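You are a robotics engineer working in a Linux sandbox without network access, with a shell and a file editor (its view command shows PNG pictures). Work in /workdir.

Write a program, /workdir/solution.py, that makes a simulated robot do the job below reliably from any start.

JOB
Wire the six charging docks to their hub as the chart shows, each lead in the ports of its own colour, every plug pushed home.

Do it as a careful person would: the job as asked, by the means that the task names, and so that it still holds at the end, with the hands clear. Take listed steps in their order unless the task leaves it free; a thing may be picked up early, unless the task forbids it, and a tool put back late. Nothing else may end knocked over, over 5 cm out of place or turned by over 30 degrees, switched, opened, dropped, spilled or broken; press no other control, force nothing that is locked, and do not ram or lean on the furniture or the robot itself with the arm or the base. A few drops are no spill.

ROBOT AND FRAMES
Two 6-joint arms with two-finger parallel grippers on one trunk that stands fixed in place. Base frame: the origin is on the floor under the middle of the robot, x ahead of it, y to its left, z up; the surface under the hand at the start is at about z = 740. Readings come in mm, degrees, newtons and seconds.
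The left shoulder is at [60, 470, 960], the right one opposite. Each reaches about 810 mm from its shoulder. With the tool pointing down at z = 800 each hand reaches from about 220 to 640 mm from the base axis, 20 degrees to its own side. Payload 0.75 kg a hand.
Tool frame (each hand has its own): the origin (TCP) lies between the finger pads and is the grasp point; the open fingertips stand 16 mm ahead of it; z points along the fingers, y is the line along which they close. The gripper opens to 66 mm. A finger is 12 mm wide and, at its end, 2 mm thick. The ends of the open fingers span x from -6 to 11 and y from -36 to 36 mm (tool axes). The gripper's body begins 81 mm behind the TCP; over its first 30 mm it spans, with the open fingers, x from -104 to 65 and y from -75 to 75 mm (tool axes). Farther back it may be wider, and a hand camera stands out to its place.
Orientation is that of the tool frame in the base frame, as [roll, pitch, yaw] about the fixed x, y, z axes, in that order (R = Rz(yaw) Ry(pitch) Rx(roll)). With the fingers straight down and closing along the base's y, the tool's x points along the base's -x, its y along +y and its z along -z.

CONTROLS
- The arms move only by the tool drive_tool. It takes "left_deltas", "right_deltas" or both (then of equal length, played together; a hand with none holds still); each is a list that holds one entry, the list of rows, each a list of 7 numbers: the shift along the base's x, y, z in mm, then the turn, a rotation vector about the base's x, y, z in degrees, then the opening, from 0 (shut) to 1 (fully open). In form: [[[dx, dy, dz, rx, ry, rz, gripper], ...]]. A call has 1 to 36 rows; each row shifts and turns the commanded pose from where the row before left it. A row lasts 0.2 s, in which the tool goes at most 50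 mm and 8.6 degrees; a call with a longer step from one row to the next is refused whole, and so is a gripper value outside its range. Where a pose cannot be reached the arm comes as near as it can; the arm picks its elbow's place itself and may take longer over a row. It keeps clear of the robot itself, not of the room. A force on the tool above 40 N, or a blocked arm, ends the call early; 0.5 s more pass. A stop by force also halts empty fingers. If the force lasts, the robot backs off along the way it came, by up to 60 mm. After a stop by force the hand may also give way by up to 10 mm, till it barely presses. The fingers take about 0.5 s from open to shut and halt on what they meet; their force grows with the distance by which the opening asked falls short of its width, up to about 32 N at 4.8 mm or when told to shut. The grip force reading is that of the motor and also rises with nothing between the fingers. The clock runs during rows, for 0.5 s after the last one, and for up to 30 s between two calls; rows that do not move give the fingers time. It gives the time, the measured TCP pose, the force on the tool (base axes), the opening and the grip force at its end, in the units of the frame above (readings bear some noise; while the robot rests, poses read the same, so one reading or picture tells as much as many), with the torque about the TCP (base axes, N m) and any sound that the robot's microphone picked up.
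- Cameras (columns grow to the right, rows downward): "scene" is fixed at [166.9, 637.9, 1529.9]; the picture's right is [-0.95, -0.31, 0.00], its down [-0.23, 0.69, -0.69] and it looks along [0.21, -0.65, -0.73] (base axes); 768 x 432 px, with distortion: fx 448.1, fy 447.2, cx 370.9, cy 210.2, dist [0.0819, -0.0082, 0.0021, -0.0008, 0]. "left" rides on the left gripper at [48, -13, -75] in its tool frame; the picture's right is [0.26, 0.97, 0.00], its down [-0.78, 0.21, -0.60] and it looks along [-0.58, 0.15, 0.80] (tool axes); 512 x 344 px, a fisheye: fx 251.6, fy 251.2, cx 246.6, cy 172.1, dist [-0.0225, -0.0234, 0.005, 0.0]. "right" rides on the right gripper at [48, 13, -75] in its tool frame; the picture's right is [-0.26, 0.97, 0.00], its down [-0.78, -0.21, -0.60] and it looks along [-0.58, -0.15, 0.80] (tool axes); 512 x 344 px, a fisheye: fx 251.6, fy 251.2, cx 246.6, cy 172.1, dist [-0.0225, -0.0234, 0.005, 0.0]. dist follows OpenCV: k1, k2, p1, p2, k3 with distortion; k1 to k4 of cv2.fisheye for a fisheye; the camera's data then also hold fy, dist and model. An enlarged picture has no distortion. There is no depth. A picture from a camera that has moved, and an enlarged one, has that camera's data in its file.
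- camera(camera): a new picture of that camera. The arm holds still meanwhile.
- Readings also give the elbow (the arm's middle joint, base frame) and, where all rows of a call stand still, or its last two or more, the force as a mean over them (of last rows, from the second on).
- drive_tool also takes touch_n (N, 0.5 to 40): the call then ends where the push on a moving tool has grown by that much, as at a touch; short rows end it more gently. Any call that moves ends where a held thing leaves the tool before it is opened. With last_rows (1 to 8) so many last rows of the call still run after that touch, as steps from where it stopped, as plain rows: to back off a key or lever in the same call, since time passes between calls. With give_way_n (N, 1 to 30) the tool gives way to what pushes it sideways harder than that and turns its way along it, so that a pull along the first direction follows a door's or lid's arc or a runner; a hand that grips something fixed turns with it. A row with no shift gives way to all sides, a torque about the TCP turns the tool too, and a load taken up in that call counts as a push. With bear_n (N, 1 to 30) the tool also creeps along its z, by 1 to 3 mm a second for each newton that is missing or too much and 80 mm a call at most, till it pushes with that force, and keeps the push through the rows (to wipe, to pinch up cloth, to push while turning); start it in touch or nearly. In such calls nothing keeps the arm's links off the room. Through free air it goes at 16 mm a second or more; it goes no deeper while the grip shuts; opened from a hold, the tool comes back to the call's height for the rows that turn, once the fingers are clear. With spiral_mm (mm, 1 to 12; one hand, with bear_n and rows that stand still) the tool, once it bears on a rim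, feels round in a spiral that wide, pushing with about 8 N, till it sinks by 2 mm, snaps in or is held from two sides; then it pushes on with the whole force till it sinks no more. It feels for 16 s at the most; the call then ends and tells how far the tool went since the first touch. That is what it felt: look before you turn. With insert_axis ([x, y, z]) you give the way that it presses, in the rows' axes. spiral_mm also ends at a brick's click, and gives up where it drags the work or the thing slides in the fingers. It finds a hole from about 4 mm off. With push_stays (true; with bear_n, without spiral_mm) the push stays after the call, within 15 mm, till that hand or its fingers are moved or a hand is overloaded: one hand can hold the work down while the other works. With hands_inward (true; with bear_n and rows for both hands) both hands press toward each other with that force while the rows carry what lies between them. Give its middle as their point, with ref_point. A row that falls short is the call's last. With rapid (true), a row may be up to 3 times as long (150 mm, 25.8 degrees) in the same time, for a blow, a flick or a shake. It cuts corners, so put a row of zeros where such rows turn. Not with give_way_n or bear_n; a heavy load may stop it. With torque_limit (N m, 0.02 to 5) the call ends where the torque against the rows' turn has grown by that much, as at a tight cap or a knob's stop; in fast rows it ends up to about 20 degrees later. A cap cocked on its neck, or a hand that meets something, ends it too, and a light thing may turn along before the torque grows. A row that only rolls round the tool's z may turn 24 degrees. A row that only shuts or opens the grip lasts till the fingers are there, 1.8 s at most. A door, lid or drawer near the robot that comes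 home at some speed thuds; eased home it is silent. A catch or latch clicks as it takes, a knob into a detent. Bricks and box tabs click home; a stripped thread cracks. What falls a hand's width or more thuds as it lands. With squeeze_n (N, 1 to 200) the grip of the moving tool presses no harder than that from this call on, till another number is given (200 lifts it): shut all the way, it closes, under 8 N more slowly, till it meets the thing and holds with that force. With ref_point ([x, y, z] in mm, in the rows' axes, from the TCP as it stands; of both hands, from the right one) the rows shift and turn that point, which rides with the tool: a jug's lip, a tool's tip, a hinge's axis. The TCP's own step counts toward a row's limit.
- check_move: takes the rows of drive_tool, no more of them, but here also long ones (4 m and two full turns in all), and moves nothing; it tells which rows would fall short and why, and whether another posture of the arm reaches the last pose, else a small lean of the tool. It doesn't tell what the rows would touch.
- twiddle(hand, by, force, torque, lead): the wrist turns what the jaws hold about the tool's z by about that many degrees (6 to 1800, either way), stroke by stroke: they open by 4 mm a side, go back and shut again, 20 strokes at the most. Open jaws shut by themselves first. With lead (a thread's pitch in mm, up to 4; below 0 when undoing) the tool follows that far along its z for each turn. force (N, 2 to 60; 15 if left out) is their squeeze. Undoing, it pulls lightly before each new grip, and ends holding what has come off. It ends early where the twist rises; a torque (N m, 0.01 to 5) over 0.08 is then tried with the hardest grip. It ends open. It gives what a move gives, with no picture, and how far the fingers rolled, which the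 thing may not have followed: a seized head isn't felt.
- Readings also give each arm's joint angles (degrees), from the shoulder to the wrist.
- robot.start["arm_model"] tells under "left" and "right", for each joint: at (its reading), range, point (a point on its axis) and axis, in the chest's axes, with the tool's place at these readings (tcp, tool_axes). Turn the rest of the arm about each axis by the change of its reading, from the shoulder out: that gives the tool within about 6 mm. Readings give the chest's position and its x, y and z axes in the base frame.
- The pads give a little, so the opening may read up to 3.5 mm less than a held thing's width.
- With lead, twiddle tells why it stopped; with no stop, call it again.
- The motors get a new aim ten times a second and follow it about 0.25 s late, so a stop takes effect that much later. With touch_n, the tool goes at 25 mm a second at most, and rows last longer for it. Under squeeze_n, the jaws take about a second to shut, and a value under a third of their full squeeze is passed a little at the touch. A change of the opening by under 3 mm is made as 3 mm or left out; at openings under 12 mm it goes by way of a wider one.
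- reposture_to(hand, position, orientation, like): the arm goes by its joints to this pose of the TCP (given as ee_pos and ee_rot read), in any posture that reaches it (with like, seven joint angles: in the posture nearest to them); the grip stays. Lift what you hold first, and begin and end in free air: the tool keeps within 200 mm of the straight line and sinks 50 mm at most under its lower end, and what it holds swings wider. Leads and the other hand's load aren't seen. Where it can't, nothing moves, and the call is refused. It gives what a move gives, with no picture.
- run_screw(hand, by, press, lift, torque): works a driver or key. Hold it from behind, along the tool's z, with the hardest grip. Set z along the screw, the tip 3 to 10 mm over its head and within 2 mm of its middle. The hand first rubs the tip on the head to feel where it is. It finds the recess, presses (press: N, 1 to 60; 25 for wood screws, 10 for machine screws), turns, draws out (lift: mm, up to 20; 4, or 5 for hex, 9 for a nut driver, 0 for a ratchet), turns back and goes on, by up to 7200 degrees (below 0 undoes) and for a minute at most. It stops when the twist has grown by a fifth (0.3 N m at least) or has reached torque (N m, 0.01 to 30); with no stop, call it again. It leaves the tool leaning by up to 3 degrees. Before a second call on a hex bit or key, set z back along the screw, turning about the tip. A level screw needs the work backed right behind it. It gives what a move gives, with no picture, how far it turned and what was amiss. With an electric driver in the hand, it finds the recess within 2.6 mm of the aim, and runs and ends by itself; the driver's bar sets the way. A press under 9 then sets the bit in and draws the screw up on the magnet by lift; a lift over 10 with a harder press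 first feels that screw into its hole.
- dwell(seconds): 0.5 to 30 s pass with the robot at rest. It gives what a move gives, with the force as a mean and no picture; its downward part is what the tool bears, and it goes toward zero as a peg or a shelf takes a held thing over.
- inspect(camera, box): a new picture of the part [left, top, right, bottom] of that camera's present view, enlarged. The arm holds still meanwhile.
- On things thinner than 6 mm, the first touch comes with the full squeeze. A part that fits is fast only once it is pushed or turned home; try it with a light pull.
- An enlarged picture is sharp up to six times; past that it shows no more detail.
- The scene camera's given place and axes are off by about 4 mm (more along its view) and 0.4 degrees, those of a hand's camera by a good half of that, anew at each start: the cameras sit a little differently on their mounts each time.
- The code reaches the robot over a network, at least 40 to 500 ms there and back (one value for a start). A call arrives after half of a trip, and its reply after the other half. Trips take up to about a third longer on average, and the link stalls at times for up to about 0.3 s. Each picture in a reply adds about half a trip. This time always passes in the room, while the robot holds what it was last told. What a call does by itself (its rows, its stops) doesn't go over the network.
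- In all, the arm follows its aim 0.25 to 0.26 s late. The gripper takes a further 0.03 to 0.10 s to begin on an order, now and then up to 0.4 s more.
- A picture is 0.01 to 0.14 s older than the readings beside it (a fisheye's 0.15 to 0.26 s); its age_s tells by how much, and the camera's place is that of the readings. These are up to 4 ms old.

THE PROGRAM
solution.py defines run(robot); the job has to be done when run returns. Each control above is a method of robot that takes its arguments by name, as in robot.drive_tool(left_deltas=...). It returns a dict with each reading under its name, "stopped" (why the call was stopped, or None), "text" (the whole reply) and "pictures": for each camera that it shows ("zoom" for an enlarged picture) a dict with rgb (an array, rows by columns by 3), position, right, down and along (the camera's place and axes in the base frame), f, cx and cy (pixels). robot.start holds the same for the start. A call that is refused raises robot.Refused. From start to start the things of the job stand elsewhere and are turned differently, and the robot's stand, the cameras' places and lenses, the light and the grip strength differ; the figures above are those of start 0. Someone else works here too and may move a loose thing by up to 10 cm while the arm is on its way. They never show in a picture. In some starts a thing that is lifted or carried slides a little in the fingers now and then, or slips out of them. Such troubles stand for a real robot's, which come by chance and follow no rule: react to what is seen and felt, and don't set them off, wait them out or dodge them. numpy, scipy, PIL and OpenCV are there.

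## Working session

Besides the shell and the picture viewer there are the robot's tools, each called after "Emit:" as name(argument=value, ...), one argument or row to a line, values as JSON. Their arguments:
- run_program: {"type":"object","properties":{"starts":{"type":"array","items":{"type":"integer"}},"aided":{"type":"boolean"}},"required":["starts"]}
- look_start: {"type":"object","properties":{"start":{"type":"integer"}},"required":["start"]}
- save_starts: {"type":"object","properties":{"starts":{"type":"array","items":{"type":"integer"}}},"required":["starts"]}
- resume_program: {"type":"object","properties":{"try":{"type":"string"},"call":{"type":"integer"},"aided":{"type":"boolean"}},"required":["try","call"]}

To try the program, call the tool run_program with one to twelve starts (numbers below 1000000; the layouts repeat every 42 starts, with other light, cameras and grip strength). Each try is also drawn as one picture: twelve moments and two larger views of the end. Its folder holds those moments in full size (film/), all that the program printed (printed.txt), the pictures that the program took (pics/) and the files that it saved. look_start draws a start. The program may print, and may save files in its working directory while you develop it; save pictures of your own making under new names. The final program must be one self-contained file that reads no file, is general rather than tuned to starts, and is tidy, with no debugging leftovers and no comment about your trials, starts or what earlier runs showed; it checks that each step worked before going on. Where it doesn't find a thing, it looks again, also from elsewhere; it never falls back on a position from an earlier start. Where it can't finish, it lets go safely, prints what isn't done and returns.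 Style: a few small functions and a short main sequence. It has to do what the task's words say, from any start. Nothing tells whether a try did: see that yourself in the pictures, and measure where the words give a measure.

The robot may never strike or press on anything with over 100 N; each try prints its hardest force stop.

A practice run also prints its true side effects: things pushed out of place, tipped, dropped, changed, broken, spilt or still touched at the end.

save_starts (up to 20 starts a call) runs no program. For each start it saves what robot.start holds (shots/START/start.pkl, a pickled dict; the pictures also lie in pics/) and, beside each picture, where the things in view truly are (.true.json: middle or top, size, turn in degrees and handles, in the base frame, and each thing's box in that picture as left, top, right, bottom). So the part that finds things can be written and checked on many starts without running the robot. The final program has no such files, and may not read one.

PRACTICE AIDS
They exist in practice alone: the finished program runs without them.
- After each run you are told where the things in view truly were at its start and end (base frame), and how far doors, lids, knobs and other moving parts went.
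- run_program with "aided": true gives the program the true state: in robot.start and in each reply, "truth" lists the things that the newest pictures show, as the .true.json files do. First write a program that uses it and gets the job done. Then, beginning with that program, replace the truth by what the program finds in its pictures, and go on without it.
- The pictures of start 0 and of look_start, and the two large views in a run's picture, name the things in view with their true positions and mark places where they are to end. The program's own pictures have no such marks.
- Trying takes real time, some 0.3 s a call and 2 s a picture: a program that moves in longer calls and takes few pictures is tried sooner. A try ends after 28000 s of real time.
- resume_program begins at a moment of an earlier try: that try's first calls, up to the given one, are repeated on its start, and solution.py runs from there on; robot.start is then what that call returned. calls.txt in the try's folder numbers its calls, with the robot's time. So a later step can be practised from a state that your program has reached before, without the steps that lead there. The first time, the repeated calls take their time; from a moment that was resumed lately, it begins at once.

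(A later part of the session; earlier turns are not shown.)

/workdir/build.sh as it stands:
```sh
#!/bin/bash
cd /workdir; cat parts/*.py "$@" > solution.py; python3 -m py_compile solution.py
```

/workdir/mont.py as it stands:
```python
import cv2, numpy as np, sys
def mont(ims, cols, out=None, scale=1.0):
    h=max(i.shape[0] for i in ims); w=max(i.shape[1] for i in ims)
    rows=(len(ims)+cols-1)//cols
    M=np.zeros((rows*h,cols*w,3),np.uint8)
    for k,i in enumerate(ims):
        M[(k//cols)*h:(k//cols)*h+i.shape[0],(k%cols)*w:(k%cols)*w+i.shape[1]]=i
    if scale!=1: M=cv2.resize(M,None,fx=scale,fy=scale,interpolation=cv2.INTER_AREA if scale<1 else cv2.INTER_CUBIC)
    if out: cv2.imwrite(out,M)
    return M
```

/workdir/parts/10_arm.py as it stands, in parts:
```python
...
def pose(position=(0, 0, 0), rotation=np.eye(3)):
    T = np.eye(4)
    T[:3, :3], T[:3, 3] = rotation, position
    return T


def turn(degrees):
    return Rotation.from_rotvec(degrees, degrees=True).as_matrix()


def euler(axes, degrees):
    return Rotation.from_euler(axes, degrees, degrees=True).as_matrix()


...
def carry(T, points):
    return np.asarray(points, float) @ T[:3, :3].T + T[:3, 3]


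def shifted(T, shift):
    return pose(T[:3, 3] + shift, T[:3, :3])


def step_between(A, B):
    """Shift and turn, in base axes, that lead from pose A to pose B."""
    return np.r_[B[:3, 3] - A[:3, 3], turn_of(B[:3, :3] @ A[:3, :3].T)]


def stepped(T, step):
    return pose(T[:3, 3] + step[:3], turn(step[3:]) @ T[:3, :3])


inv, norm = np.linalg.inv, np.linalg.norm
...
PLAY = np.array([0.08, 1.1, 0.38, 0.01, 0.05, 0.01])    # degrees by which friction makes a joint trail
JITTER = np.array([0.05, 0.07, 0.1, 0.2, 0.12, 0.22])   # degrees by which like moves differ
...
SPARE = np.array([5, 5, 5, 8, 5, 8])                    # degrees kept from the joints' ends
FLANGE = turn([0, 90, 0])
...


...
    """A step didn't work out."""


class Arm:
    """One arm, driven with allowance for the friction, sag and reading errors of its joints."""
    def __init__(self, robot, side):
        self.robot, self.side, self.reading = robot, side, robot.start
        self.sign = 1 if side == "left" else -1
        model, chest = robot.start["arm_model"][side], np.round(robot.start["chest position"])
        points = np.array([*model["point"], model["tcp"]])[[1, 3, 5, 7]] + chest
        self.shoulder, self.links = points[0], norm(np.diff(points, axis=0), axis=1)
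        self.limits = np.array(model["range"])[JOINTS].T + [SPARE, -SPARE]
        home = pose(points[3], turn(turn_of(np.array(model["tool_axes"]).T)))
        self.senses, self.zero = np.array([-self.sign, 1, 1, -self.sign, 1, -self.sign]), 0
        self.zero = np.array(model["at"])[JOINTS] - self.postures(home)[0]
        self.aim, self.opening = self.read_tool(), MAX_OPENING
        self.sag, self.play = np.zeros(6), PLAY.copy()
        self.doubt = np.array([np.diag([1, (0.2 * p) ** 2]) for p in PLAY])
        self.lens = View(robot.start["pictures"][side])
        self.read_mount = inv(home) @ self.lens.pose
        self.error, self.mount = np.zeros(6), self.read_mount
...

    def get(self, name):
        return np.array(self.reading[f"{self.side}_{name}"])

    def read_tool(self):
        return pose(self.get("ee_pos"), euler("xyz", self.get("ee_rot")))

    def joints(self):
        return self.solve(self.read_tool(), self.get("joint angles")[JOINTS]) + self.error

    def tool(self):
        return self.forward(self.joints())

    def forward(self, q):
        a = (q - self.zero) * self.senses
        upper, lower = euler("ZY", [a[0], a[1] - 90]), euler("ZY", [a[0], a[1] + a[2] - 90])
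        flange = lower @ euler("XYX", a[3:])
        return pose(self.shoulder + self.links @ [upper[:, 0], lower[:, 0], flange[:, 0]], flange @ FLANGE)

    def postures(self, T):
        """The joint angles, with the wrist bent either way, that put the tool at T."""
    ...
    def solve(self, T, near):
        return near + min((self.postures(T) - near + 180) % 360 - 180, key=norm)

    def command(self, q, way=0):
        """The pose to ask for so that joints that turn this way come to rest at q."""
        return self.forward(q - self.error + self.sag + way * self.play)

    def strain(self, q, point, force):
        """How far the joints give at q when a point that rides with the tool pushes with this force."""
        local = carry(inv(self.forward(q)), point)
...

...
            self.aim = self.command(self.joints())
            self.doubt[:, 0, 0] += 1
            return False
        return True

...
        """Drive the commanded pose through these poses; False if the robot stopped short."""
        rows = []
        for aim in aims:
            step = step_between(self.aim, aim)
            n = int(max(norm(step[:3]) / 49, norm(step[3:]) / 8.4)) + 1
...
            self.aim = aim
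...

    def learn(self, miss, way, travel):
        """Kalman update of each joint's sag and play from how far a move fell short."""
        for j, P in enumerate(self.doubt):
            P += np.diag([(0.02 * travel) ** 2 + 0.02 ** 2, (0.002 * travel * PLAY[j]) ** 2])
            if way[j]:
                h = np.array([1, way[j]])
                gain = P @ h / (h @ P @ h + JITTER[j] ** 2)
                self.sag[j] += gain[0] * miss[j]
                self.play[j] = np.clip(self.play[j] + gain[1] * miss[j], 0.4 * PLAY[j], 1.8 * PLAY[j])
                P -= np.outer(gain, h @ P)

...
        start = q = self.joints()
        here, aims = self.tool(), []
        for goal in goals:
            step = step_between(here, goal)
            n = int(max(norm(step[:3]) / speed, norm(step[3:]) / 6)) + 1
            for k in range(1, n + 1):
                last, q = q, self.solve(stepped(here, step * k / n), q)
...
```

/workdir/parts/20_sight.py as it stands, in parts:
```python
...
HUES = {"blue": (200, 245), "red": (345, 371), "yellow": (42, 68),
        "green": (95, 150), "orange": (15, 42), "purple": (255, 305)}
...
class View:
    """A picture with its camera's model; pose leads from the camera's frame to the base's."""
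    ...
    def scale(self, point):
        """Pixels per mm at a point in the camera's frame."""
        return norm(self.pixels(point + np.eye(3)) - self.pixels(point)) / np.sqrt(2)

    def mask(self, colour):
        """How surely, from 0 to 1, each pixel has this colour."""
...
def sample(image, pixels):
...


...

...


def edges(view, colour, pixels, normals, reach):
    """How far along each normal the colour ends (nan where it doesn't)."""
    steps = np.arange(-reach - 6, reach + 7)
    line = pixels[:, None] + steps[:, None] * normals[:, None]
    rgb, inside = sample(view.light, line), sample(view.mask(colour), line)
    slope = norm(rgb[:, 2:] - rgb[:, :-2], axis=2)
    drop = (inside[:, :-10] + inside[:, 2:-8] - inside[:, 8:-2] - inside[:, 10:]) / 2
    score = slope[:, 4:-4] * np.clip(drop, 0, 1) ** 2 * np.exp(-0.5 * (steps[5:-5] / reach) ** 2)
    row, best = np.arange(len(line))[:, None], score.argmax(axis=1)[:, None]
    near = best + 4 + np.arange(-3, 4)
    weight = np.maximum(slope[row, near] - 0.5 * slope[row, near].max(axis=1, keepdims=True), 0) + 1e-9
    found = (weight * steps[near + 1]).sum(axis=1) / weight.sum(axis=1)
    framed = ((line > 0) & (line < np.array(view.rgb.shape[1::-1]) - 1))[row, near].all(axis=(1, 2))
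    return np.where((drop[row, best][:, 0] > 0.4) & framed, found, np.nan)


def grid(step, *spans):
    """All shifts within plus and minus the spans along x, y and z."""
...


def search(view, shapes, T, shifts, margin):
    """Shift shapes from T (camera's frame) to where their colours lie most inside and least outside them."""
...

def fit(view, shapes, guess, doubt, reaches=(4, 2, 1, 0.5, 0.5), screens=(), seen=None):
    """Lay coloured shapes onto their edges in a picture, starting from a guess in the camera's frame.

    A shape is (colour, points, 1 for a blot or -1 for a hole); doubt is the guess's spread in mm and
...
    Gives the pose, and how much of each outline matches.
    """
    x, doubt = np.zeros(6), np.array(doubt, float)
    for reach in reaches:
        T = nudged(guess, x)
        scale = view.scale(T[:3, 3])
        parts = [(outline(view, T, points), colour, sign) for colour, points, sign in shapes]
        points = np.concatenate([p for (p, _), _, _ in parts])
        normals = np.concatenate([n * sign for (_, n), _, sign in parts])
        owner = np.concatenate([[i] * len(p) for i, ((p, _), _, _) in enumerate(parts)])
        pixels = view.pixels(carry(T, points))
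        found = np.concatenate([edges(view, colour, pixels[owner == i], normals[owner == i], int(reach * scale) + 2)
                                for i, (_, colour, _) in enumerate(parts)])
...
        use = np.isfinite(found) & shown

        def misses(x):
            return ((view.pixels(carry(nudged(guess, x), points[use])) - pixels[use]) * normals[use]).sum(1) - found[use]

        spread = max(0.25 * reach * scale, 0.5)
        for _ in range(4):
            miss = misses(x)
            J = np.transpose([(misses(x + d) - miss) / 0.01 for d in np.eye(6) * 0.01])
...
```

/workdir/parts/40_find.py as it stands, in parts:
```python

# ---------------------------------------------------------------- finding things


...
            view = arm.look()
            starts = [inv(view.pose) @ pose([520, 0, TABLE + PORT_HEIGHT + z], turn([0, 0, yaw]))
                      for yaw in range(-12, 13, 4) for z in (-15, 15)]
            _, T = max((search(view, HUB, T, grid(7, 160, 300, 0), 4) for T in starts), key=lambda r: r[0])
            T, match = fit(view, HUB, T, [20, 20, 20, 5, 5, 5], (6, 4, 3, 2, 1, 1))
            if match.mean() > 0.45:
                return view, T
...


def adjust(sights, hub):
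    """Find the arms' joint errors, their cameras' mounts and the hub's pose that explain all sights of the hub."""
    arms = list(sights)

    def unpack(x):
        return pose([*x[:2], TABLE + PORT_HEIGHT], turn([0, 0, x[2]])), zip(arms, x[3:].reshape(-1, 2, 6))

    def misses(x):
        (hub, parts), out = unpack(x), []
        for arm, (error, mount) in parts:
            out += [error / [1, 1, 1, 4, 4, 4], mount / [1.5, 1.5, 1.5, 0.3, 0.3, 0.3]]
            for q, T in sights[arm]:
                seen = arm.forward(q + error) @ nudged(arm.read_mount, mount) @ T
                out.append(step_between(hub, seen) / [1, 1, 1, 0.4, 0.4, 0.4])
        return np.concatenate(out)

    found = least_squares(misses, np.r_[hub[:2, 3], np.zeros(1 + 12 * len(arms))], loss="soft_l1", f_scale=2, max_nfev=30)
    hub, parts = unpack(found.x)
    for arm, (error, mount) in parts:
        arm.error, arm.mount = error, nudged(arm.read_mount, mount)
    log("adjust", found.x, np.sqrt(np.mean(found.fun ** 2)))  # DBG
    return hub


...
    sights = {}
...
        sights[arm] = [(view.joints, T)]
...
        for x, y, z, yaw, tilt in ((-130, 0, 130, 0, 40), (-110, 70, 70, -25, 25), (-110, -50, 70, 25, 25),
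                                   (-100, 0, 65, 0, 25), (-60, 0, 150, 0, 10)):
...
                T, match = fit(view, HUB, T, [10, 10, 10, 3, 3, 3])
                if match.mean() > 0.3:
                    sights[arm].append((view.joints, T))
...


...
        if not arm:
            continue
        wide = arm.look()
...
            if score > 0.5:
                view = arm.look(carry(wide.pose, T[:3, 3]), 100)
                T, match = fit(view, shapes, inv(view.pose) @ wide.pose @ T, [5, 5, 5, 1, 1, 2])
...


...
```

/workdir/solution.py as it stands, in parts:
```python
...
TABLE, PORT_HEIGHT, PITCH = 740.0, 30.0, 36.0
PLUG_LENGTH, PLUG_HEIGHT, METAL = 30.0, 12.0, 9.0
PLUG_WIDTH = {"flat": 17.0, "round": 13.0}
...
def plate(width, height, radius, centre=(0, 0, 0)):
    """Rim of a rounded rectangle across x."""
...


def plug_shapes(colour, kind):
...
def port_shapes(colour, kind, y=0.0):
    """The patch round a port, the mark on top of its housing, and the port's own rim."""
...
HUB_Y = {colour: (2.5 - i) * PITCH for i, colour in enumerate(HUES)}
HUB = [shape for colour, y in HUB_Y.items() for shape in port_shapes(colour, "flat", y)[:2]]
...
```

```bash
cd /workdir && python3 - <<'E'
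p='parts/10_arm.py'; s=open(p).read()
a=s.index("    def send(")
s=s[:a]+'''    def went_through(self, reading):
        """Take in a reply; after a stop, the commanded pose is wherever the arm has got to."""
        self.reading = reading
        if reading["stopped"] or "out of reach" in reading["text"]:
            log("STOPPED", self.side, reading["stopped"], notes(reading))  # DBG
            self.aim = self.command(self.joints())
            self.doubt[:, 0, 0] += 1
            return False
        return True

    def send(self, aims):
        """Drive the commanded pose through these poses; False if the robot stopped short."""
        rows = []
        for aim in aims:
            step = step_between(self.aim, aim)
            n = int(max(norm(step[:3]) / 49, norm(step[3:]) / 8.4)) + 1
            rows += [[*(step / n), self.opening / MAX_OPENING]] * n
            self.aim = aim
        return all(self.went_through(self.robot.drive_tool(**{self.side + "_deltas": [rows[i:i + 36]]}))
                   for i in range(0, len(rows), 36))

    def learn(self, miss, way, travel):
        """Kalman update of each joint's sag and play from how far a move fell short."""
        for j, P in enumerate(self.doubt):
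            P += np.diag([(0.02 * travel) ** 2 + 0.02 ** 2, (0.002 * travel * PLAY[j]) ** 2])
            if way[j]:
                h = np.array([1, way[j]])
                gain = P @ h / (h @ P @ h + JITTER[j] ** 2)
                self.sag[j] += gain[0] * miss[j]
                self.play[j] = np.clip(self.play[j] + gain[1] * miss[j], 0.4 * PLAY[j], 1.8 * PLAY[j])
                P -= np.outer(gain, h @ P)

    def move(self, *goals, speed=15.0, free=True):
        """Go in straight lines through the goals (speed in mm a row), in free air unless told otherwise."""
        start = q = self.joints()
        here, aims = self.tool(), []
        for goal in goals:
            step = step_between(here, goal)
            n = int(max(norm(step[:3]) / speed, norm(step[3:]) / 6)) + 1
            for k in range(1, n + 1):
                last, q = q, self.solve(stepped(here, step * k / n), q)
                way = np.sign(q - last) * (abs(q - last) * n > 0.6 * JITTER)
                aims.append(self.command(q, way))
            here = goal
        if not self.send(aims + aims[-1:] * 3 + [self.command(q, way * [1, 0.2, 0.4, 1, 1, 1])]):
            raise Setback(f"the {self.side} arm stopped short")
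        if free:
            self.learn(q - self.joints(), way, abs(q - start).max())

    def swing(self, q):
        """Go by the joints to this posture."""
        change = q - self.joints()
        aim, like = self.command(q, np.sign(change)), np.insert(q - self.error, 2, 0)
        angles = Rotation.from_matrix(aim[:3, :3]).as_euler("xyz", degrees=True)
        try:
            reading = self.robot.reposture_to(hand=self.side, position=aim[:3, 3].tolist(),
                                              orientation=angles.tolist(), like=like.tolist())
        except self.robot.Refused as refusal:
            raise Setback(str(refusal))
        self.aim = aim
        if not self.went_through(reading) or abs(q - self.joints()).max() > 20:
            raise Setback(f"the {self.side} arm stopped short")
        self.learn(q - self.joints(), np.sign(change) * (abs(change) > 3), abs(change).max())

    def grip(self, opening):
        self.opening = opening
        self.send([self.aim] * 4)

    def look(self, point=None, span=0):
        """A picture from this hand; with a point, enlarged to about span mm round it."""
        if point is None:
            view = View(self.robot.camera(camera=self.side)["pictures"][self.side])
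        else:
            point = carry(inv(self.tool() @ self.mount), point)
            size = np.array(self.lens.rgb.shape[1::-1])
            half = np.clip(span / 2 * self.lens.focus[0] / norm(point), 30, size[1] / 2)
            middle = np.clip(self.lens.pixels(point), half, size - half)
            box = [int(c) for c in (*(middle - half), *(middle + half))]
            view = View(self.robot.inspect(camera=self.side, box=box)["pictures"]["zoom"])
        view.joints = self.solve(view.pose @ inv(self.read_mount), self.joints())
        view.pose = self.forward(view.joints + self.error) @ self.mount
        keep(self, view)  # DBG
        return view
'''
s=s.replace("FLANGE = turn([0, 90, 0])\n","FLANGE = turn([0, 90, 0])\nMAX_OPENING = 66.0\n\n\nclass Setback(Exception):\n    \"\"\"A step didn't work out.\"\"\"\n")
s=s.replace("self.read_tool(), 66.0","self.read_tool(), MAX_OPENING")
s=s.replace("        self.error, self.mount = np.zeros(6), self.read_mount\n","        self.error, self.mount = np.zeros(6), self.read_mount\n        self.pad_sides, self.pad_depths = [], []\n")
a=s.index("    def within_reach"); b=s.index("    def command(")
s=s[:a]+s[b:]
open(p,'w').write(s)

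p='parts/20_sight.py'; s=open(p).read()
s=s.replace('''def edges(''','''def covered(view, points, pixels, margin):
    """Which pixels lie behind the convex body with these points in the camera's frame."""
    hull = cv2.convexHull(view.pixels(points).astype(np.float32))
    return np.array([cv2.pointPolygonTest(hull, p, True) > -margin for p in pixels.tolist()])


def edges(''')
s=s.replace("reaches=(4, 2, 1, 0.5, 0.5), seen=None):","reaches=(4, 2, 1, 0.5, 0.5), screens=(), seen=None):")
s=s.replace('''    degrees along the shapes' axes. Gives the pose, and how much of each outline matches.
''','''    degrees along the shapes' axes. Outlines count where no screen covers them and where seen allows.
    Gives the pose, and how much of each outline matches.
''')
s=s.replace('''        shown = np.ones(len(points), bool) if seen is None else seen(points, T)
''','''        shown = np.ones(len(points), bool) if seen is None else seen(view, T, points, owner)
        for screen in screens:
            shown &= ~covered(view, screen, pixels, scale)
''')
open(p,'w').write(s)
E
cat > parts/35_plan.py <<'E'


# ---------------------------------------------------------------- getting about

STAND_EDGE, STAND_TOP = 186.0, 910.0
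STATION = [(0.0, 26.0), (62.0, 175.0)]  # front and top of the housings and of the devices, in the hub's frame
STATION_END = 385.0


def hand(position, yaw=0.0, tilt=0.0):
    """Tool pose with the fingers down, tilted to point ahead, and the camera behind them."""
    return pose(position, euler("ZY", [yaw, -tilt]) @ np.diag([-1.0, 1, -1]))


def finger(opening, side):
    """Corners of one finger in the tool's frame, from its tip up."""
    levels = ((16, -6, 6, 2), (-35, -25, 14, 22), (-60, -35, 24, 29))
    return np.array([[(x, side * (opening / 2 + y), z) for x in ends for y in (0, thick)] for z, *ends, thick in levels])


def hand_points(opening):
    """Points on the outside of the gripper, in the tool's frame."""
    body = np.array([(-35, 76, -80), (15, 76, -80), (-35, 76, -110), (-116, 30, -118), (-97, 30, -92),
                     (62, 22, -85), (52, 22, -72), (35, 35, -150), (-35, 35, -150), (35, 35, -200)])
    fingers = [np.linspace(*finger(opening, side)[:2], 6).reshape(-1, 3) for side in (1, -1)]
    return np.r_[body, body * [1, -1, 1], *fingers, finger(opening, 1)[2], finger(opening, -1)[2]]


class Bench:
    """The two arms and what is known of the workplace."""

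    def __init__(self, robot):
        self.arms = [Arm(robot, side) for side in ("left", "right")]
        self.hub = pose([420, -60, TABLE + PORT_HEIGHT])
        self.ports, self.last_seen, self.done = {}, {}, set()
        self.at_work, self.overview = None, None

    def clear(self, arm, q, opening, margin=3.0):
        """Whether the gripper is clear of the station, the table and the robot's stand."""
        local = hand_points(opening)
        points = carry(arm.forward(q), local)
        x, y, z = carry(inv(self.hub), points).T
        station = any(((abs(y) < STATION_END + margin) & (x > front - margin) & (z < top + margin)).any()
                      for front, top in STATION)
        x, _, z = carry(arm.command(q), local).T
        stand = ((x < STAND_EDGE) & (z < STAND_TOP)).any()
        return not station and not stand and points[local[:, 2] < -50, 2].min() > TABLE + 14

    def posture(self, arm, poses, opening, wrist=10.0):
        """Joint angles at the first pose from which the arm can go straight on to the others, or None."""
        for first in sorted(arm.postures(poses[0]), key=lambda q: abs(q[3]) + 40 * (q[4] < 0)):
            qs = [arm.solve(T, first) for T in poses]
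            if all((q > arm.limits[0]).all() and (q < arm.limits[1]).all() and q[2] - arm.zero[2] > 16
                   and wrist <= q[4] * np.sign(first[4]) < 110 and abs(q - first).max() < 50
                   and self.clear(arm, q, opening) for q in qs):
                return first
        return None

    def swing(self, arm, q):
        """Swing to a posture, by way of a higher one if the direct way isn't clear."""
        start = arm.joints()
        middle, width = (start + q) / 2, max(arm.opening, 20)
        lowest = min(arm.tool()[2, 3], arm.forward(q)[2, 3], TABLE + 70) - 5
        for lift in (0, 40, 80, 130, 200):
            via = arm.solve(shifted(arm.forward(middle), [np.clip(330 - arm.forward(middle)[0, 3], -lift / 3, lift / 3), 0, lift]), middle)
            way = np.r_[np.linspace(start, via, 10)[2:], np.linspace(via, q, 10)[1:-2]]
            if all(self.clear(arm, p, width, 10) and arm.forward(p)[2, 3] > lowest for p in way):
                break
        log("swing", arm.side, lift, q)  # DBG
        if lift:
            arm.swing(via)
        arm.swing(q)

    def travel(self, arm, q):
        """Take this arm to a posture, with the other one out of its way."""
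        if self.at_work not in (None, arm):
            self.park(self.at_work)
        self.at_work = arm
        self.swing(arm, q)

    def park(self, arm):
        self.swing(arm, self.posture(arm, [hand([320, 480 * arm.sign, 1020], 0, -10)], MAX_OPENING))
        self.at_work = None

    def visit(self, poses, arms=None):
        """Take an open hand to the first of the poses that an arm can reach; gives that arm, or None."""
        for T in poses:
            for arm in arms or sorted(self.arms, key=lambda arm: -arm.sign * T[1, 3] - 60 * (arm is self.at_work)):
                q = self.posture(arm, [T], MAX_OPENING, 0)
                if q is not None:
                    self.travel(arm, q)
                    if arm.opening < MAX_OPENING:
                        arm.grip(MAX_OPENING)
                    return arm
        return None
E
python3 - <<'E'
p='/workdir/parts/40_find.py'; s=open(p).read()
adj=s[s.index("def adjust("):s.index("def find_docks(")]
open(p,'w').write('''

# ---------------------------------------------------------------- finding things


def find_hub(bench, arm):
    """A picture from high up that shows the hub, and the hub's pose in the camera's frame."""
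    for y, tilt in ((80, 35), (200, 30), (0, 35), (80, 20)):
        if bench.visit([hand([310, y * arm.sign, 1000], 0, tilt)], [arm]):
            view = arm.look()
            starts = [inv(view.pose) @ pose([520, 0, TABLE + PORT_HEIGHT + z], turn([0, 0, yaw]))
                      for yaw in range(-12, 13, 4) for z in (-15, 15)]
            _, T = max((search(view, HUB, T, grid(7, 160, 300, 0), 4) for T in starts), key=lambda r: r[0])
            T, match = fit(view, HUB, T, [20, 20, 20, 5, 5, 5], (6, 4, 3, 2, 1, 1))
            if match.mean() > 0.45:
                return view, T
    raise Setback("the hub was not found")


'''+adj+'''def calibrate(bench):
    """Look at the hub with both hands from several sides, to place it and to correct the arms' readings."""
    sights = {}
    for arm in bench.arms:
        view, T = find_hub(bench, arm)
        sights[arm] = [(view.joints, T)]
        bench.hub = adjust(sights, view.pose @ T)
        for x, y, z, yaw, tilt in ((-130, 0, 130, 0, 40), (-110, 70, 70, -25, 25), (-110, -50, 70, 25, 25),
                                   (-100, 0, 65, 0, 25), (-60, 0, 150, 0, 10)):
            spot = bench.hub @ hand([x, y * arm.sign, z], yaw * arm.sign, tilt)
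            if bench.visit([shifted(spot, [-k, k * arm.sign, 0]) for k in range(0, 150, 15)], [arm]):
                view = arm.look(bench.hub[:3, 3], 230)
                _, T = search(view, HUB, inv(view.pose) @ bench.hub, grid(3, 15, 15, 9), 3)
                T, match = fit(view, HUB, T, [10, 10, 10, 3, 3, 3])
                if match.mean() > 0.3:
                    sights[arm].append((view.joints, T))
                    bench.hub = adjust(sights, bench.hub)
    bench.ports.update({(colour, "flat"): bench.hub @ pose([0, y, 0]) for colour, y in HUB_Y.items()})


def find_docks(bench):
    """Find each dock's port by its coloured marks, on either side of the hub."""
    for y in (-250, 250, -190, 190, -330, 330):
        missing = [colour for colour in HUES if (colour, "round") not in bench.ports]
        arm = missing and bench.visit([bench.hub @ hand([-120, y, 150], 0, 35)])
        if not arm:
            continue
        wide = arm.look()
        for colour in missing:
            shapes, row = port_shapes(colour, "round"), bench.hub @ pose([0, 290 * np.sign(y), 0])
            score, T = search(wide, shapes[:2], inv(wide.pose) @ row, grid(3, 30, 160, 6), 2.5)
            if score > 0.5:
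                view = arm.look(carry(wide.pose, T[:3, 3]), 100)
                T, match = fit(view, shapes, inv(view.pose) @ wide.pose @ T, [5, 5, 5, 1, 1, 2])
                log("dock", colour, round(score, 2), step_between(bench.hub, view.pose @ T)[:3], match)  # DBG
                if match[0] > 0.6:
                    bench.ports[colour, "round"] = pose((view.pose @ T)[:3, 3], bench.hub[:3, :3])


def on_table(view, colour, x, y):
    """How surely the picture shows this colour at these places on the table."""
    places = np.dstack([x, y, np.full_like(x, TABLE + PLUG_HEIGHT / 2)])
    return sample(view.mask(colour), view.pixels(carry(inv(view.pose), places)))


def blots(view, colour):
    """Places on the table where this colour lies thicker than a cord."""
    x, y = np.meshgrid(np.arange(150, 780, 1.5), np.arange(-850, 850, 1.5))
    depth = cv2.distanceTransform((on_table(view, colour, x, y) > 0.5).astype(np.uint8), cv2.DIST_L2, 5) * 1.5
    count, labels, stats, middles = cv2.connectedComponentsWithStats((depth > 4.5).astype(np.uint8))
    return [np.r_[middles[i] * 1.5 + [150, -850], TABLE + PLUG_HEIGHT / 2]
            for i in range(1, count) if 6 < stats[i, cv2.CC_STAT_AREA] < 600]


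def free_outline(view, T, points, owner):
    """The parts of a plug's outline where body, sleeve and cord don't run into each other."""
    pixels, margin = view.pixels(carry(T, points)), 0.3 * view.scale(T[:3, 3])
    body = np.r_[points[owner == 0], plate(8, 8, 4, (-PLUG_LENGTH, 0, 0))]
    tail = np.r_[points[owner == 1], plate(4, 4, 2, (-PLUG_LENGTH - 13, 0, 0))]
    end = (points[:, 0] < -PLUG_LENGTH - 9.9) & (abs(points[:, 1]) < 2.2)
    return ~np.where(owner == 0, covered(view, carry(T, tail), pixels, margin),
                     covered(view, carry(T, body), pixels, margin) | end)


def fit_lying(view, colour, middle):
    """Match, kind and pose of a plug that lies on the table about here."""
    results = []
    for kind, roll in (("flat", 0), ("round", 0), ("flat", 90)):
        shapes, height = plug_shapes(colour, kind), PLUG_WIDTH[kind] if roll else PLUG_HEIGHT
        starts = [pose([*middle[:2], TABLE + height / 2], euler("ZX", [yaw, roll])) @ pose([PLUG_LENGTH / 2, 0, 0])
                  for yaw in range(0, 360, 15)]
        shifts = grid(2, 8, 8, 0) @ turn([roll, 0, 0])
        for _, T in sorted((search(view, shapes, inv(view.pose) @ T, shifts, 1.5) for T in starts), key=lambda r: -r[0])[:2]:
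            T, match = fit(view, shapes, T, [3, 3, 3, 5, 5, 5], (3, 2, 1, 0.5), seen=free_outline)
            results.append((0.7 * match[0] + 0.3 * match[1] - 0.1 * bool(roll), kind, view.pose @ T))
    best = max(results, key=lambda r: r[0])
    log("lying", colour, best[1], np.array([m for m, k, _ in results]), carry(best[2], [-15.5, 0, 0]), rpy(best[2]))  # DBG
    return best


def find_plug(bench, colour, kind):
    """Pose of a loose plug; the table is searched from the place where it was last seen outward."""
    port = bench.ports[colour, kind]
    guess = bench.last_seen.get((colour, kind), carry(port, [-130, 0.3 * (port[1, 3] - bench.hub[1, 3]), 0]))
    spots = [(x, y, tilt, ahead) for y in range(-600, 601, 150)
             for x, tilt, ahead in ((320, -15, 290), (320, 12, 420), (390, 18, 560))]
    tried = []
    for x, y, tilt, _ in sorted(spots, key=lambda s: norm(guess[:2] - [s[3], s[1]]))[:16]:
        arm = bench.visit([hand([x, y, 1000], 0, tilt)])
        if arm is None:
            continue
        TAG[0] = "wide"  # DBG
        bench.overview = arm.look()
        TAG[0] = "blot"  # DBG
        for middle in sorted(blots(bench.overview, colour), key=lambda m: norm(m - guess)):
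            x, y, _ = carry(inv(bench.hub), middle)
            if (x < -5 or abs(y) > STATION_END) and sum(norm(middle - m) < 15 for m in tried) < 3:
                tried.append(middle)
                match, found, T = fit_lying(arm.look(middle, 70), colour, middle)
                if match > 0.5:
                    bench.last_seen[colour, found] = middle
                    if found == kind:
                        return T
    raise Setback("it was not found")
''')
E
cat > parts/50_work.py <<'E'


# ---------------------------------------------------------------- taking a plug and laying it down

HOVER = 55.0
TILTS = (25, 30, 20, 35, 40, 45)


def grip_pose(tilt, lean=0.0, twist=0.0, opening=28.0):
    """The tool's pose in the frame of a lying plug, with the fingertips on the table."""
    R = euler("ZX", [twist, lean]) @ hand((0, 0, 0), 0, tilt)[:3, :3]
    tips = np.r_[finger(opening, 1)[0], finger(opening, -1)[0]] - [0, 0, 12]
    return pose([-16, 0, -PLUG_HEIGHT / 2 - (tips @ R[2]).min()], R) @ pose([0, 0, -12])


def on_its_side(plug):
    return abs(plug[2, 1]) > 0.7


def levelled(plug):
    """The frame in which a plug is gripped: level, and half a plug's height above what it lies on."""
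    level = turn([0, 0, np.degrees(np.arctan2(plug[1, 0], plug[0, 0]))])
    middle = carry(plug, [-PLUG_LENGTH / 2, 0, 0]) - [0, 0, 2.5 * on_its_side(plug)]
    return pose(middle, level) @ pose([PLUG_LENGTH / 2, 0, 0])


def way_in(arm, port, grip):
    """Tool poses for plugging in: beside the port's axis, on it, home, and lifted off."""
    return [port @ pose(shift) @ grip for shift in ([-55, 32 * arm.sign, 12], [-38, 0, 0], [0, 0, 0], [-10, 0, 45])]


def way_down(place, grip):
    return [shifted(place @ grip, [0, 0, HOVER]), place @ grip]


def direct_grips(bench, port):
    """Arms and tilts with which a plug can be put into this port, the best first."""
    return [(arm, tilt) for tilt in TILTS for arm in bench.arms
            if bench.posture(arm, way_in(arm, port, grip_pose(tilt)), 20, 12) is not None]


def choose_grip(bench, plug, direct):
    """Arm and (tilt, lean, twist) to take a plug with, and whether that grip serves for plugging it in."""
    options = [(arm, (tilt, lean, 0), True) for leans in ((0,), (6, -6), (12, -12))
               for arm, tilt in direct for lean in leans if not on_its_side(plug)]
    others = [(tilt, lean, twist + back) for tilt in (20, 10, 0, 32, 44) for lean in (0, 8, -8, 15, -15, 22, -22)
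              for twist in (0, 15, -15, 30, -30) for back in (0, 180)]
    others.sort(key=lambda g: abs(g[0] - 20) / 4 + abs(g[1]) + abs((g[2] + 90) % 180 - 90) * 0.7 + g[2] / 60)
    for arm, angles, serves in options + [(arm, angles, False) for angles in others for arm in bench.arms]:
        q = bench.posture(arm, way_down(levelled(plug), grip_pose(*angles)), 30)
        if q is not None:
            return arm, q, angles, serves
    raise Setback("no hand can take it where it lies")


def pick(bench, arm, q, colour, kind, plug, angles):
    """Take a plug off the table; gives its expected pose in the hand camera's frame."""
    side, depth = np.median(arm.pad_sides or [0]), np.median(arm.pad_depths or [-3])
    opening = PLUG_WIDTH[kind] + (10 if arm.pad_sides else 18) + 12 * abs(np.sin(np.radians(angles[2])))
    grip = grip_pose(*angles, opening) @ pose([0, -side, 0])
    bench.travel(arm, q)
    TAG[0] = "hover"  # DBG
    arm.opening = 50
    for height in (HOVER, 22):
        arm.move(shifted(levelled(plug) @ grip, [0, 0, height]))
        middle = carry(plug, [-PLUG_LENGTH / 2, 0, 0])
        match, found, seen = fit_lying(arm.look(middle, 75), colour, middle)
        if match < 0.45 or found != kind or levelled(seen)[:3, 0] @ plug[:3, 0] < 0.95:
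            arm.move(shifted(arm.tool(), [0, 0, HOVER - height]))
            raise Setback("it doesn't lie as it was seen")
        plug = seen
    goal, arm.opening = levelled(plug) @ grip, opening
    arm.move(shifted(goal, [0, 0, 15]), speed=4)
    arm.move(shifted(goal, [0, 0, depth - 1.5]), speed=5, free=False)
    show(arm, goal, "down")  # DBG
    if abs(angles[1]) < 10:
        arm.pad_depths.append(arm.tool()[2, 3] - goal[2, 3])
    arm.grip(0)
    held = inv(arm.tool()) @ levelled(plug)
    held = inv(arm.mount) @ pose([held[0, 3], side, held[2, 3]], inv(grip_pose(angles[0]))[:3, :3])
    show(arm, goal, "shut")  # DBG
    arm.move(shifted(goal, [0, 0, HOVER] - 8 * levelled(plug)[:3, 0]), speed=10)
    return held


def holds(arm):
    return arm.opening == 0 and arm.get("grip_width") > 7


def lay_down(bench, arm, colour, kind, angles, tip=False):
    """Lay the held plug on a bare spot from which it can be plugged in; with tip, so that it falls flat."""
    port = bench.ports[colour, kind]
    direct, others = direct_grips(bench, port), [c for c in HUES if c != colour]
    x, y = np.meshgrid(np.arange(-45, 12, 3.0), np.arange(-22, 23, 3.0))

    def cost(place):
        points = carry(place, np.dstack([x, y, 0 * x]))
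        clutter = sum(on_table(bench.overview, c, points[..., 0], points[..., 1]).mean() for c in others)
        return norm(place[:3, 3] - port[:3, 3]) + 2000 * clutter + 40 * abs(place[1, 0])

    places = [port @ pose([ahead, aside, PLUG_HEIGHT / 2 - PORT_HEIGHT], turn([0, 0, yaw]))
              for ahead in range(-70, -200, -30) for aside in range(-180, 181, 30) for yaw in (0, 45, -45, 90, -90)]
    grips = [grip_pose(angles[0], lean, 180 * (angles[2] > 90), 18) for lean in ((40, -40) if tip else (0,))]
    for strict in (True, False):
        for place in sorted(places, key=cost):
            if strict and all(bench.posture(a, way_down(place, grip_pose(t)), 30) is None for a, t in direct):
                continue
            for grip in grips:
                q = bench.posture(arm, way_down(place, grip), 30)
                if q is not None:
                    log("lay down", carry(inv(port), place[:3, 3]), rpy(place), strict)  # DBG
                    bench.travel(arm, q)
                    bench.last_seen[colour, kind] = place[:3, 3]
                    return release(arm, place @ grip)
    raise Setback("there is no place to lay it down")


def release(arm, goal):
    """Lower the hand to the goal, let go and rise again."""
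    arm.move(shifted(goal, [0, 0, np.median(arm.pad_depths or [0]) + 1]), speed=8, free=False)
    arm.grip(30)
    arm.move(shifted(goal, [0, 0, HOVER]), speed=10)


# ---------------------------------------------------------------- plugging in

OFFSETS = ((0, 0), (0, 0), (0, 1.3), (0, -1.3), (1, 0), (-1, 0))
FORCES = (0, 8, 14, 19, 23, 27, 30)


def between_fingers(view, T, points, owner):
    """The parts of a held plug's outline that the fingers neither hide nor shade."""
    shaded = (abs(points[:, 1]) > 4) & (points[:, 0] > -26) & (points[:, 0] < -3)
    return free_outline(view, T, points, owner) & ~shaded


def measure_held(arm, colour, kind, held):
    """Pose of the held plug in the hand camera's frame."""
    if not holds(arm):
        raise Setback("it is not in the fingers")
    TAG[0] = "held"  # DBG
    view, shapes = arm.look(carry(arm.tool() @ arm.mount @ held, [-18, 0, 0]), 60), plug_shapes(colour, kind)
    results = []
    for pitch in (0, -10, 10, -22, 22):
        start = held @ pose([-16, 0, 0], turn([0, pitch, 0])) @ pose([16, 0, 0])
        _, T = search(view, shapes, start, grid(1, 5, 2 if arm.pad_sides else 6, 4), 1.2)
        T, match = fit(view, shapes, T, [2, 2, 2, 1 if kind == "flat" else 10, 4, 1], (2, 1, 0.5, 0.5), seen=between_fingers)
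        results.append((match.mean(), T))
        if match.mean() > 0.8:
            break
    match, T = max(results, key=lambda r: r[0])
    log("held", np.array([m for m, _ in results]), step_between(np.eye(4), inv(held) @ T), arm.get("grip_width"))  # DBG
    LOG[-1].update(H=T, H0=held, key=(colour, kind))  # DBG
    if match < 0.5 or abs(arm.get("grip_width") - PLUG_WIDTH[kind] + 1.2) > 1.8:
        raise Setback("it doesn't sit well in the fingers")
    arm.pad_sides.append(carry(arm.mount @ T, [-16, 0, 0])[1])
    return T


def measure_port(arm, view, colour, kind, port, plug):
    """Pose of a port in the camera's frame, seen past the fingers and a plug; and how well it matches."""
    shapes = port_shapes(colour, kind)
    pads = inv(arm.mount) @ pose([0, np.median(arm.pad_sides or [0]), 0])
    screens = [carry(pads, finger(arm.get("grip_width"), side).reshape(-1, 3)) for side in (1, -1)]
    screens.append(carry(plug, plug_shapes(colour, kind)[0][1]))
    _, T = search(view, shapes, inv(view.pose) @ port, grid(1, 6, 7, 5), 1.2)
    T, match = fit(view, shapes, T, [4, 4, 4, 0.4, 0.4, 0.4], (2, 1, 0.5, 0.5), screens)
    log("port", step_between(port, view.pose @ T)[:3], match)  # DBG
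    LOG[-1].update(T=T, H=plug, key=(colour, kind))  # DBG
    return T, np.sort(match)[1:].mean()


def push(arm, port, seat):
    """Push the plug along the port's axis, harder and harder; True once it is heard to snap home."""
    axis = port[:3, 0]
    for force in FORCES:
        depth = (arm.tool()[:3, 3] - seat[:3, 3]) @ axis
        goal = shifted(seat, axis * np.clip(depth + 2, -7, 0))
        q = arm.solve(goal, arm.joints())
        way = np.sign(q - arm.solve(shifted(goal, -5 * axis), q))
        step = step_between(arm.aim, arm.command(q + arm.strain(q, port[:3, 3], force * axis), way))
        went = arm.send([stepped(arm.aim, step * min(k / 3, 1)) for k in range(1, 6)])
        log("  push", force, step_between(seat, arm.tool())[:3], arm.get("ft_force"), notes(arm.reading) or "")  # DBG
        snapped = "snap" in arm.reading["text"]
        if snapped or not went or norm(arm.get("ft_force")) > 35:
            break
    arm.move(arm.tool(), free=False)
    LOG[-1].update(snapped=snapped, seat=arm.tool() @ arm.mount)  # DBG
    return snapped


def insert(bench, arm, colour, kind, held):
    """Put the held plug into its port and let go of it; a miss is drawn back and tried a little aside."""
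    port = bench.ports[colour, kind]

    def grip():
        upright = held if kind == "flat" else held @ pose(rotation=turn([-roll_of(arm.mount @ held), 0, 0]))
        return inv(arm.mount @ upright)

    for attempt, (dy, dz) in enumerate(OFFSETS):
        if attempt == 0:
            q = bench.posture(arm, way_in(arm, port, grip()), 20, 8)
            if q is None:
                raise Setback("the port is out of reach with this grip")
            bench.travel(arm, q)
        else:
            arm.move(shifted(arm.tool(), -30 * port[:3, 0]), way_in(arm, port, grip())[0], speed=6)
        held = measure_held(arm, colour, kind, held)
        if bench.posture(arm, way_in(arm, port, grip()), 20, 6) is None:
            raise Setback("it has slid too far in the fingers")
        arm.move(way_in(arm, port, grip())[1], speed=8)
        TAG[0] = "port"  # DBG
        view = arm.look(carry(port, [0, 0, 3]), 80)
        T, match = measure_port(arm, view, colour, kind, port, held)
        if match < 0.4:
            continue
        port = pose((view.pose @ T)[:3, 3], port[:3, :3])
        seat = port @ pose([0, dy, dz]) @ grip()
        arm.move(shifted(seat, -24 * port[:3, 0]), speed=5)
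        arm.move(shifted(seat, -14 * port[:3, 0]), speed=3)
        log("  from", step_between(seat, arm.tool()))  # DBG
        if push(arm, port, seat):
            arm.grip(PLUG_WIDTH[kind] + 10)
            arm.move(shifted(arm.tool(), port[:3, :3] @ [-10, 0, 45]), speed=8)
            return
    raise Setback("it doesn't go in")


def roll_of(held):
    """How far a plug, given in the tool's frame, is rolled out of square with the fingers."""
    return np.degrees(np.arctan2(-held[1, 2], held[1, 1]))


def is_home(bench, colour, kind):
    """Look down on a port: whether its plug sits in it with no gap."""
    port, shapes = bench.ports[colour, kind], plug_shapes(colour, kind)
    arm = bench.visit([port @ hand([x, 0, 65], 0, tilt) for x, tilt in ((-30, 20), (-45, 30), (-60, 42))])
    TAG[0] = "check"  # DBG
    view = arm.look(carry(port, [-12, 0, 5]), 95)
    T, match = measure_port(arm, view, colour, kind, port, inv(view.pose) @ port)
    _, plug = search(view, shapes, T, grid(0.5, 10, 0, 0), 1.0)
    plug, sure = fit(view, shapes, plug, [3, 0.4, 0.4, 1 if kind == "flat" else 15, 1, 1], (2, 1, 0.5), seen=free_outline)
    log("home?", step_between(np.eye(4), inv(T) @ plug), sure)  # DBG
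    return match > 0.3 and sure[0] > 0.35 and (inv(T) @ plug)[0, 3] > -1.5


def connect(bench, colour, kind):
    """Find a plug and plug it in, by way of a better place on the table if need be."""
    for _ in range(6):
        arm = None
        try:
            plug = find_plug(bench, colour, kind)
            arm, q, angles, serves = choose_grip(bench, plug, direct_grips(bench, bench.ports[colour, kind]))
            log("GRIP", colour, kind, arm.side, angles, serves, arm.reading["t"])  # DBG
            held = pick(bench, arm, q, colour, kind, plug, angles)
            if not holds(arm):
                raise Setback("the fingers missed it")
            if not serves:
                lay_down(bench, arm, colour, kind, angles, on_its_side(plug))
                continue
            insert(bench, arm, colour, kind, held)
            if is_home(bench, colour, kind):
                return True
            log("NOT HOME")  # DBG
        except Setback as setback:
            log("SETBACK", setback)  # DBG
            if arm and holds(arm):
                lay_down(bench, arm, colour, kind, angles)
    return False


def run(robot):
    bench = Bench(robot)
    try:
        for arm in bench.arms:
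            bench.park(arm)
        calibrate(bench)
        find_docks(bench)
        LOG[0].update(hub=bench.hub, ports=bench.ports)  # DBG
        reach = {key: abs(carry(inv(bench.hub), T[:3, 3])[1]) for key, T in bench.ports.items()}
        side = {key: carry(inv(bench.hub), T[:3, 3])[1] > 0 for key, T in bench.ports.items()}
        for key in sorted(reach, key=lambda key: (key[1], side[key], reach[key] * (-1 if key[1] == "flat" else 1))):
            ok = connect(bench, *key)
            log("RESULT", key, ok)  # DBG
        good = [is_home(bench, *key) for key in bench.ports]
        print("home", sum(good), [key for key, g in zip(bench.ports, good) if not g])
        bench.park(bench.at_work)
    finally:
        save()  # DBG
E
cat > dbg.py <<'E'


import pickle, time, glob
np.set_printoptions(precision=2,suppress=True,linewidth=200,legacy='1.25')
LOG=[]; TAG=['']; TXT=[]
def log(*a): TXT.append(f'[{len(LOG)-1}] '+' '.join(str(x) for x in a))
def keep(a,v): LOG.append(dict(tag=TAG[0],cam=a.side,pic={k:x for k,x in v.picture.items() if k!='rgb'},pose=v.pose,mount=a.mount,tool=a.tool(),q=a.joints(),w=float(a.get('grip_width')),t=a.reading['t']))
def show(a,G=None,t=''): log(t,a.reading['t'],'' if G is None else step_between(G,a.tool())[:3],'F',a.get('ft_force'),'w',a.get('grip_width'),a.reading['stopped'] or '',notes(a.reading) or '')
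def save():
    pickle.dump(LOG,open('log.pkl','wb')); open('log.txt','w').write('\n'.join(TXT)+'\n')
    print({k:sum(k in t for t in TXT) for k in ('GRIP','  from','SETBACK','STOPPED','NOT HOME','lay down')})
def notes(r): return [x for x in r['text'].split('\n') if not x.startswith(('left_','right_','t:','chest','left joints','right joints'))]
def rpy(T): return Rotation.from_matrix(T[:3,:3]).as_euler('xyz',degrees=True)
def load(run):
    run=glob.glob(f'/workdir/runs/{run}')[0]; L=pickle.load(open(run+'/log.pkl','rb'))
    fs=[f for f in sorted(glob.glob(run+'/pics/*.png'),key=lambda f:int(f.split('/')[-1].split('_')[0])) if '/000_' not in f]
    for e,f in zip(L,fs): e['file']=f
    return L
def getview(e):
    v=View(dict(e['pic'],rgb=cv2.imread(e['file'])[...,::-1])); v.pose=e['pose']; return v
E
cat > vl.py <<'E'
import sys
from solution import load
from mont import *
L=load(sys.argv[1]); ims=[]
for k in eval(sys.argv[2]):
    im=cv2.imread(L[k]['file']); cv2.putText(im,f"{k} {L[k]['tag']}",(3,20),0,.8,(255,255,255),2); ims.append(im)
mont(ims,int(sys.argv[3]),'v/a.png',float(sys.argv[4]) if len(sys.argv)>4 else 1)
E
./build.sh dbg.py; python3 -V
```

```text
Python 3.13.15
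```

Emit:
run_program(
  starts=[0],
)

```text
start 0: the program ran to its end; ended at 1210 s after 876 calls; force stops 0; side effects: none; picture: runs/016_start0/film.png
truly, at the start (base frame, mm): blue lead middle [448.0, 197.0, 744.0]; flat blue plug middle [431.0, 30.0, 746.0], turned 179.0 degrees; round blue plug middle [472.0, 364.0, 746.0], turned -9.0 degrees; yellow lead middle [314.0, 100.0, 742.0]; flat yellow plug middle [314.0, -70.0, 746.0], turned -180.0 degrees; round yellow plug middle [314.0, 269.0, 746.0], turned 0.0 degrees; red lead middle [468.0, 130.0, 744.0]; flat red plug middle [450.0, -40.0, 746.0], turned 175.0 degrees; round red plug middle [483.0, 298.0, 746.0], turned -6.0 degrees; green lead middle [470.0, -379.0, 742.0]; flat green plug middle [450.0, -212.0, 746.0], turned 12.0 degrees; round green plug middle [520.0, -544.0, 746.0], turned -168.0 degrees; purple lead middle [409.0, -411.0, 742.0]; flat purple plug middle [354.0, -251.0, 746.0], turned 19.0 degrees; round purple plug middle [465.0, -572.0, 746.0], turned -161.0 degrees; orange lead middle [450.0, -276.0, 743.0]
truly, at the end (base frame, mm): blue lead middle [400.0, 135.0, 743.0]; flat blue plug middle [419.0, -30.0, 747.0], turned -153.0 degrees; round blue plug middle [469.0, 253.0, 746.0], turned -81.0 degrees; yellow lead middle [397.0, -5.0, 751.0]; flat yellow plug middle [537.0, -81.0, 770.0], turned -92.0 degrees; round yellow plug middle [326.0, 140.0, 746.0], turned 9.0 degrees; red lead middle [416.0, 22.0, 748.0]; flat red plug middle [537.0, -47.0, 770.0], turned -89.0 degrees; round red plug middle [471.0, 98.0, 746.0], turned -85.0 degrees; green lead middle [446.0, -279.0, 748.0]; flat green plug middle [473.0, -120.0, 748.0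], turned -55.0 degrees; round green plug middle [479.0, -449.0, 746.0], turned -180.0 degrees; purple lead middle [454.0, -276.0, 756.0]; flat purple plug middle [535.0, -191.0, 770.0], turned -87.0 degrees; round purple plug middle [537.0, -360.0, 769.0], turned -90.0 degrees; orange lead middle [480.0, -305.0, 755.0]
home 4 [('blue', 'flat'), ('yellow', 'flat'), ('green', 'flat'), ('purple', 'flat'), ('green', 'round'), ('yellow', 'round'), ('blue', 'round'), ('red', 'round')]
{'GRIP': 44, '  from': 7, 'SETBACK': 36, 'STOPPED': 0, 'NOT HOME': 0, 'lay down': 10}
```

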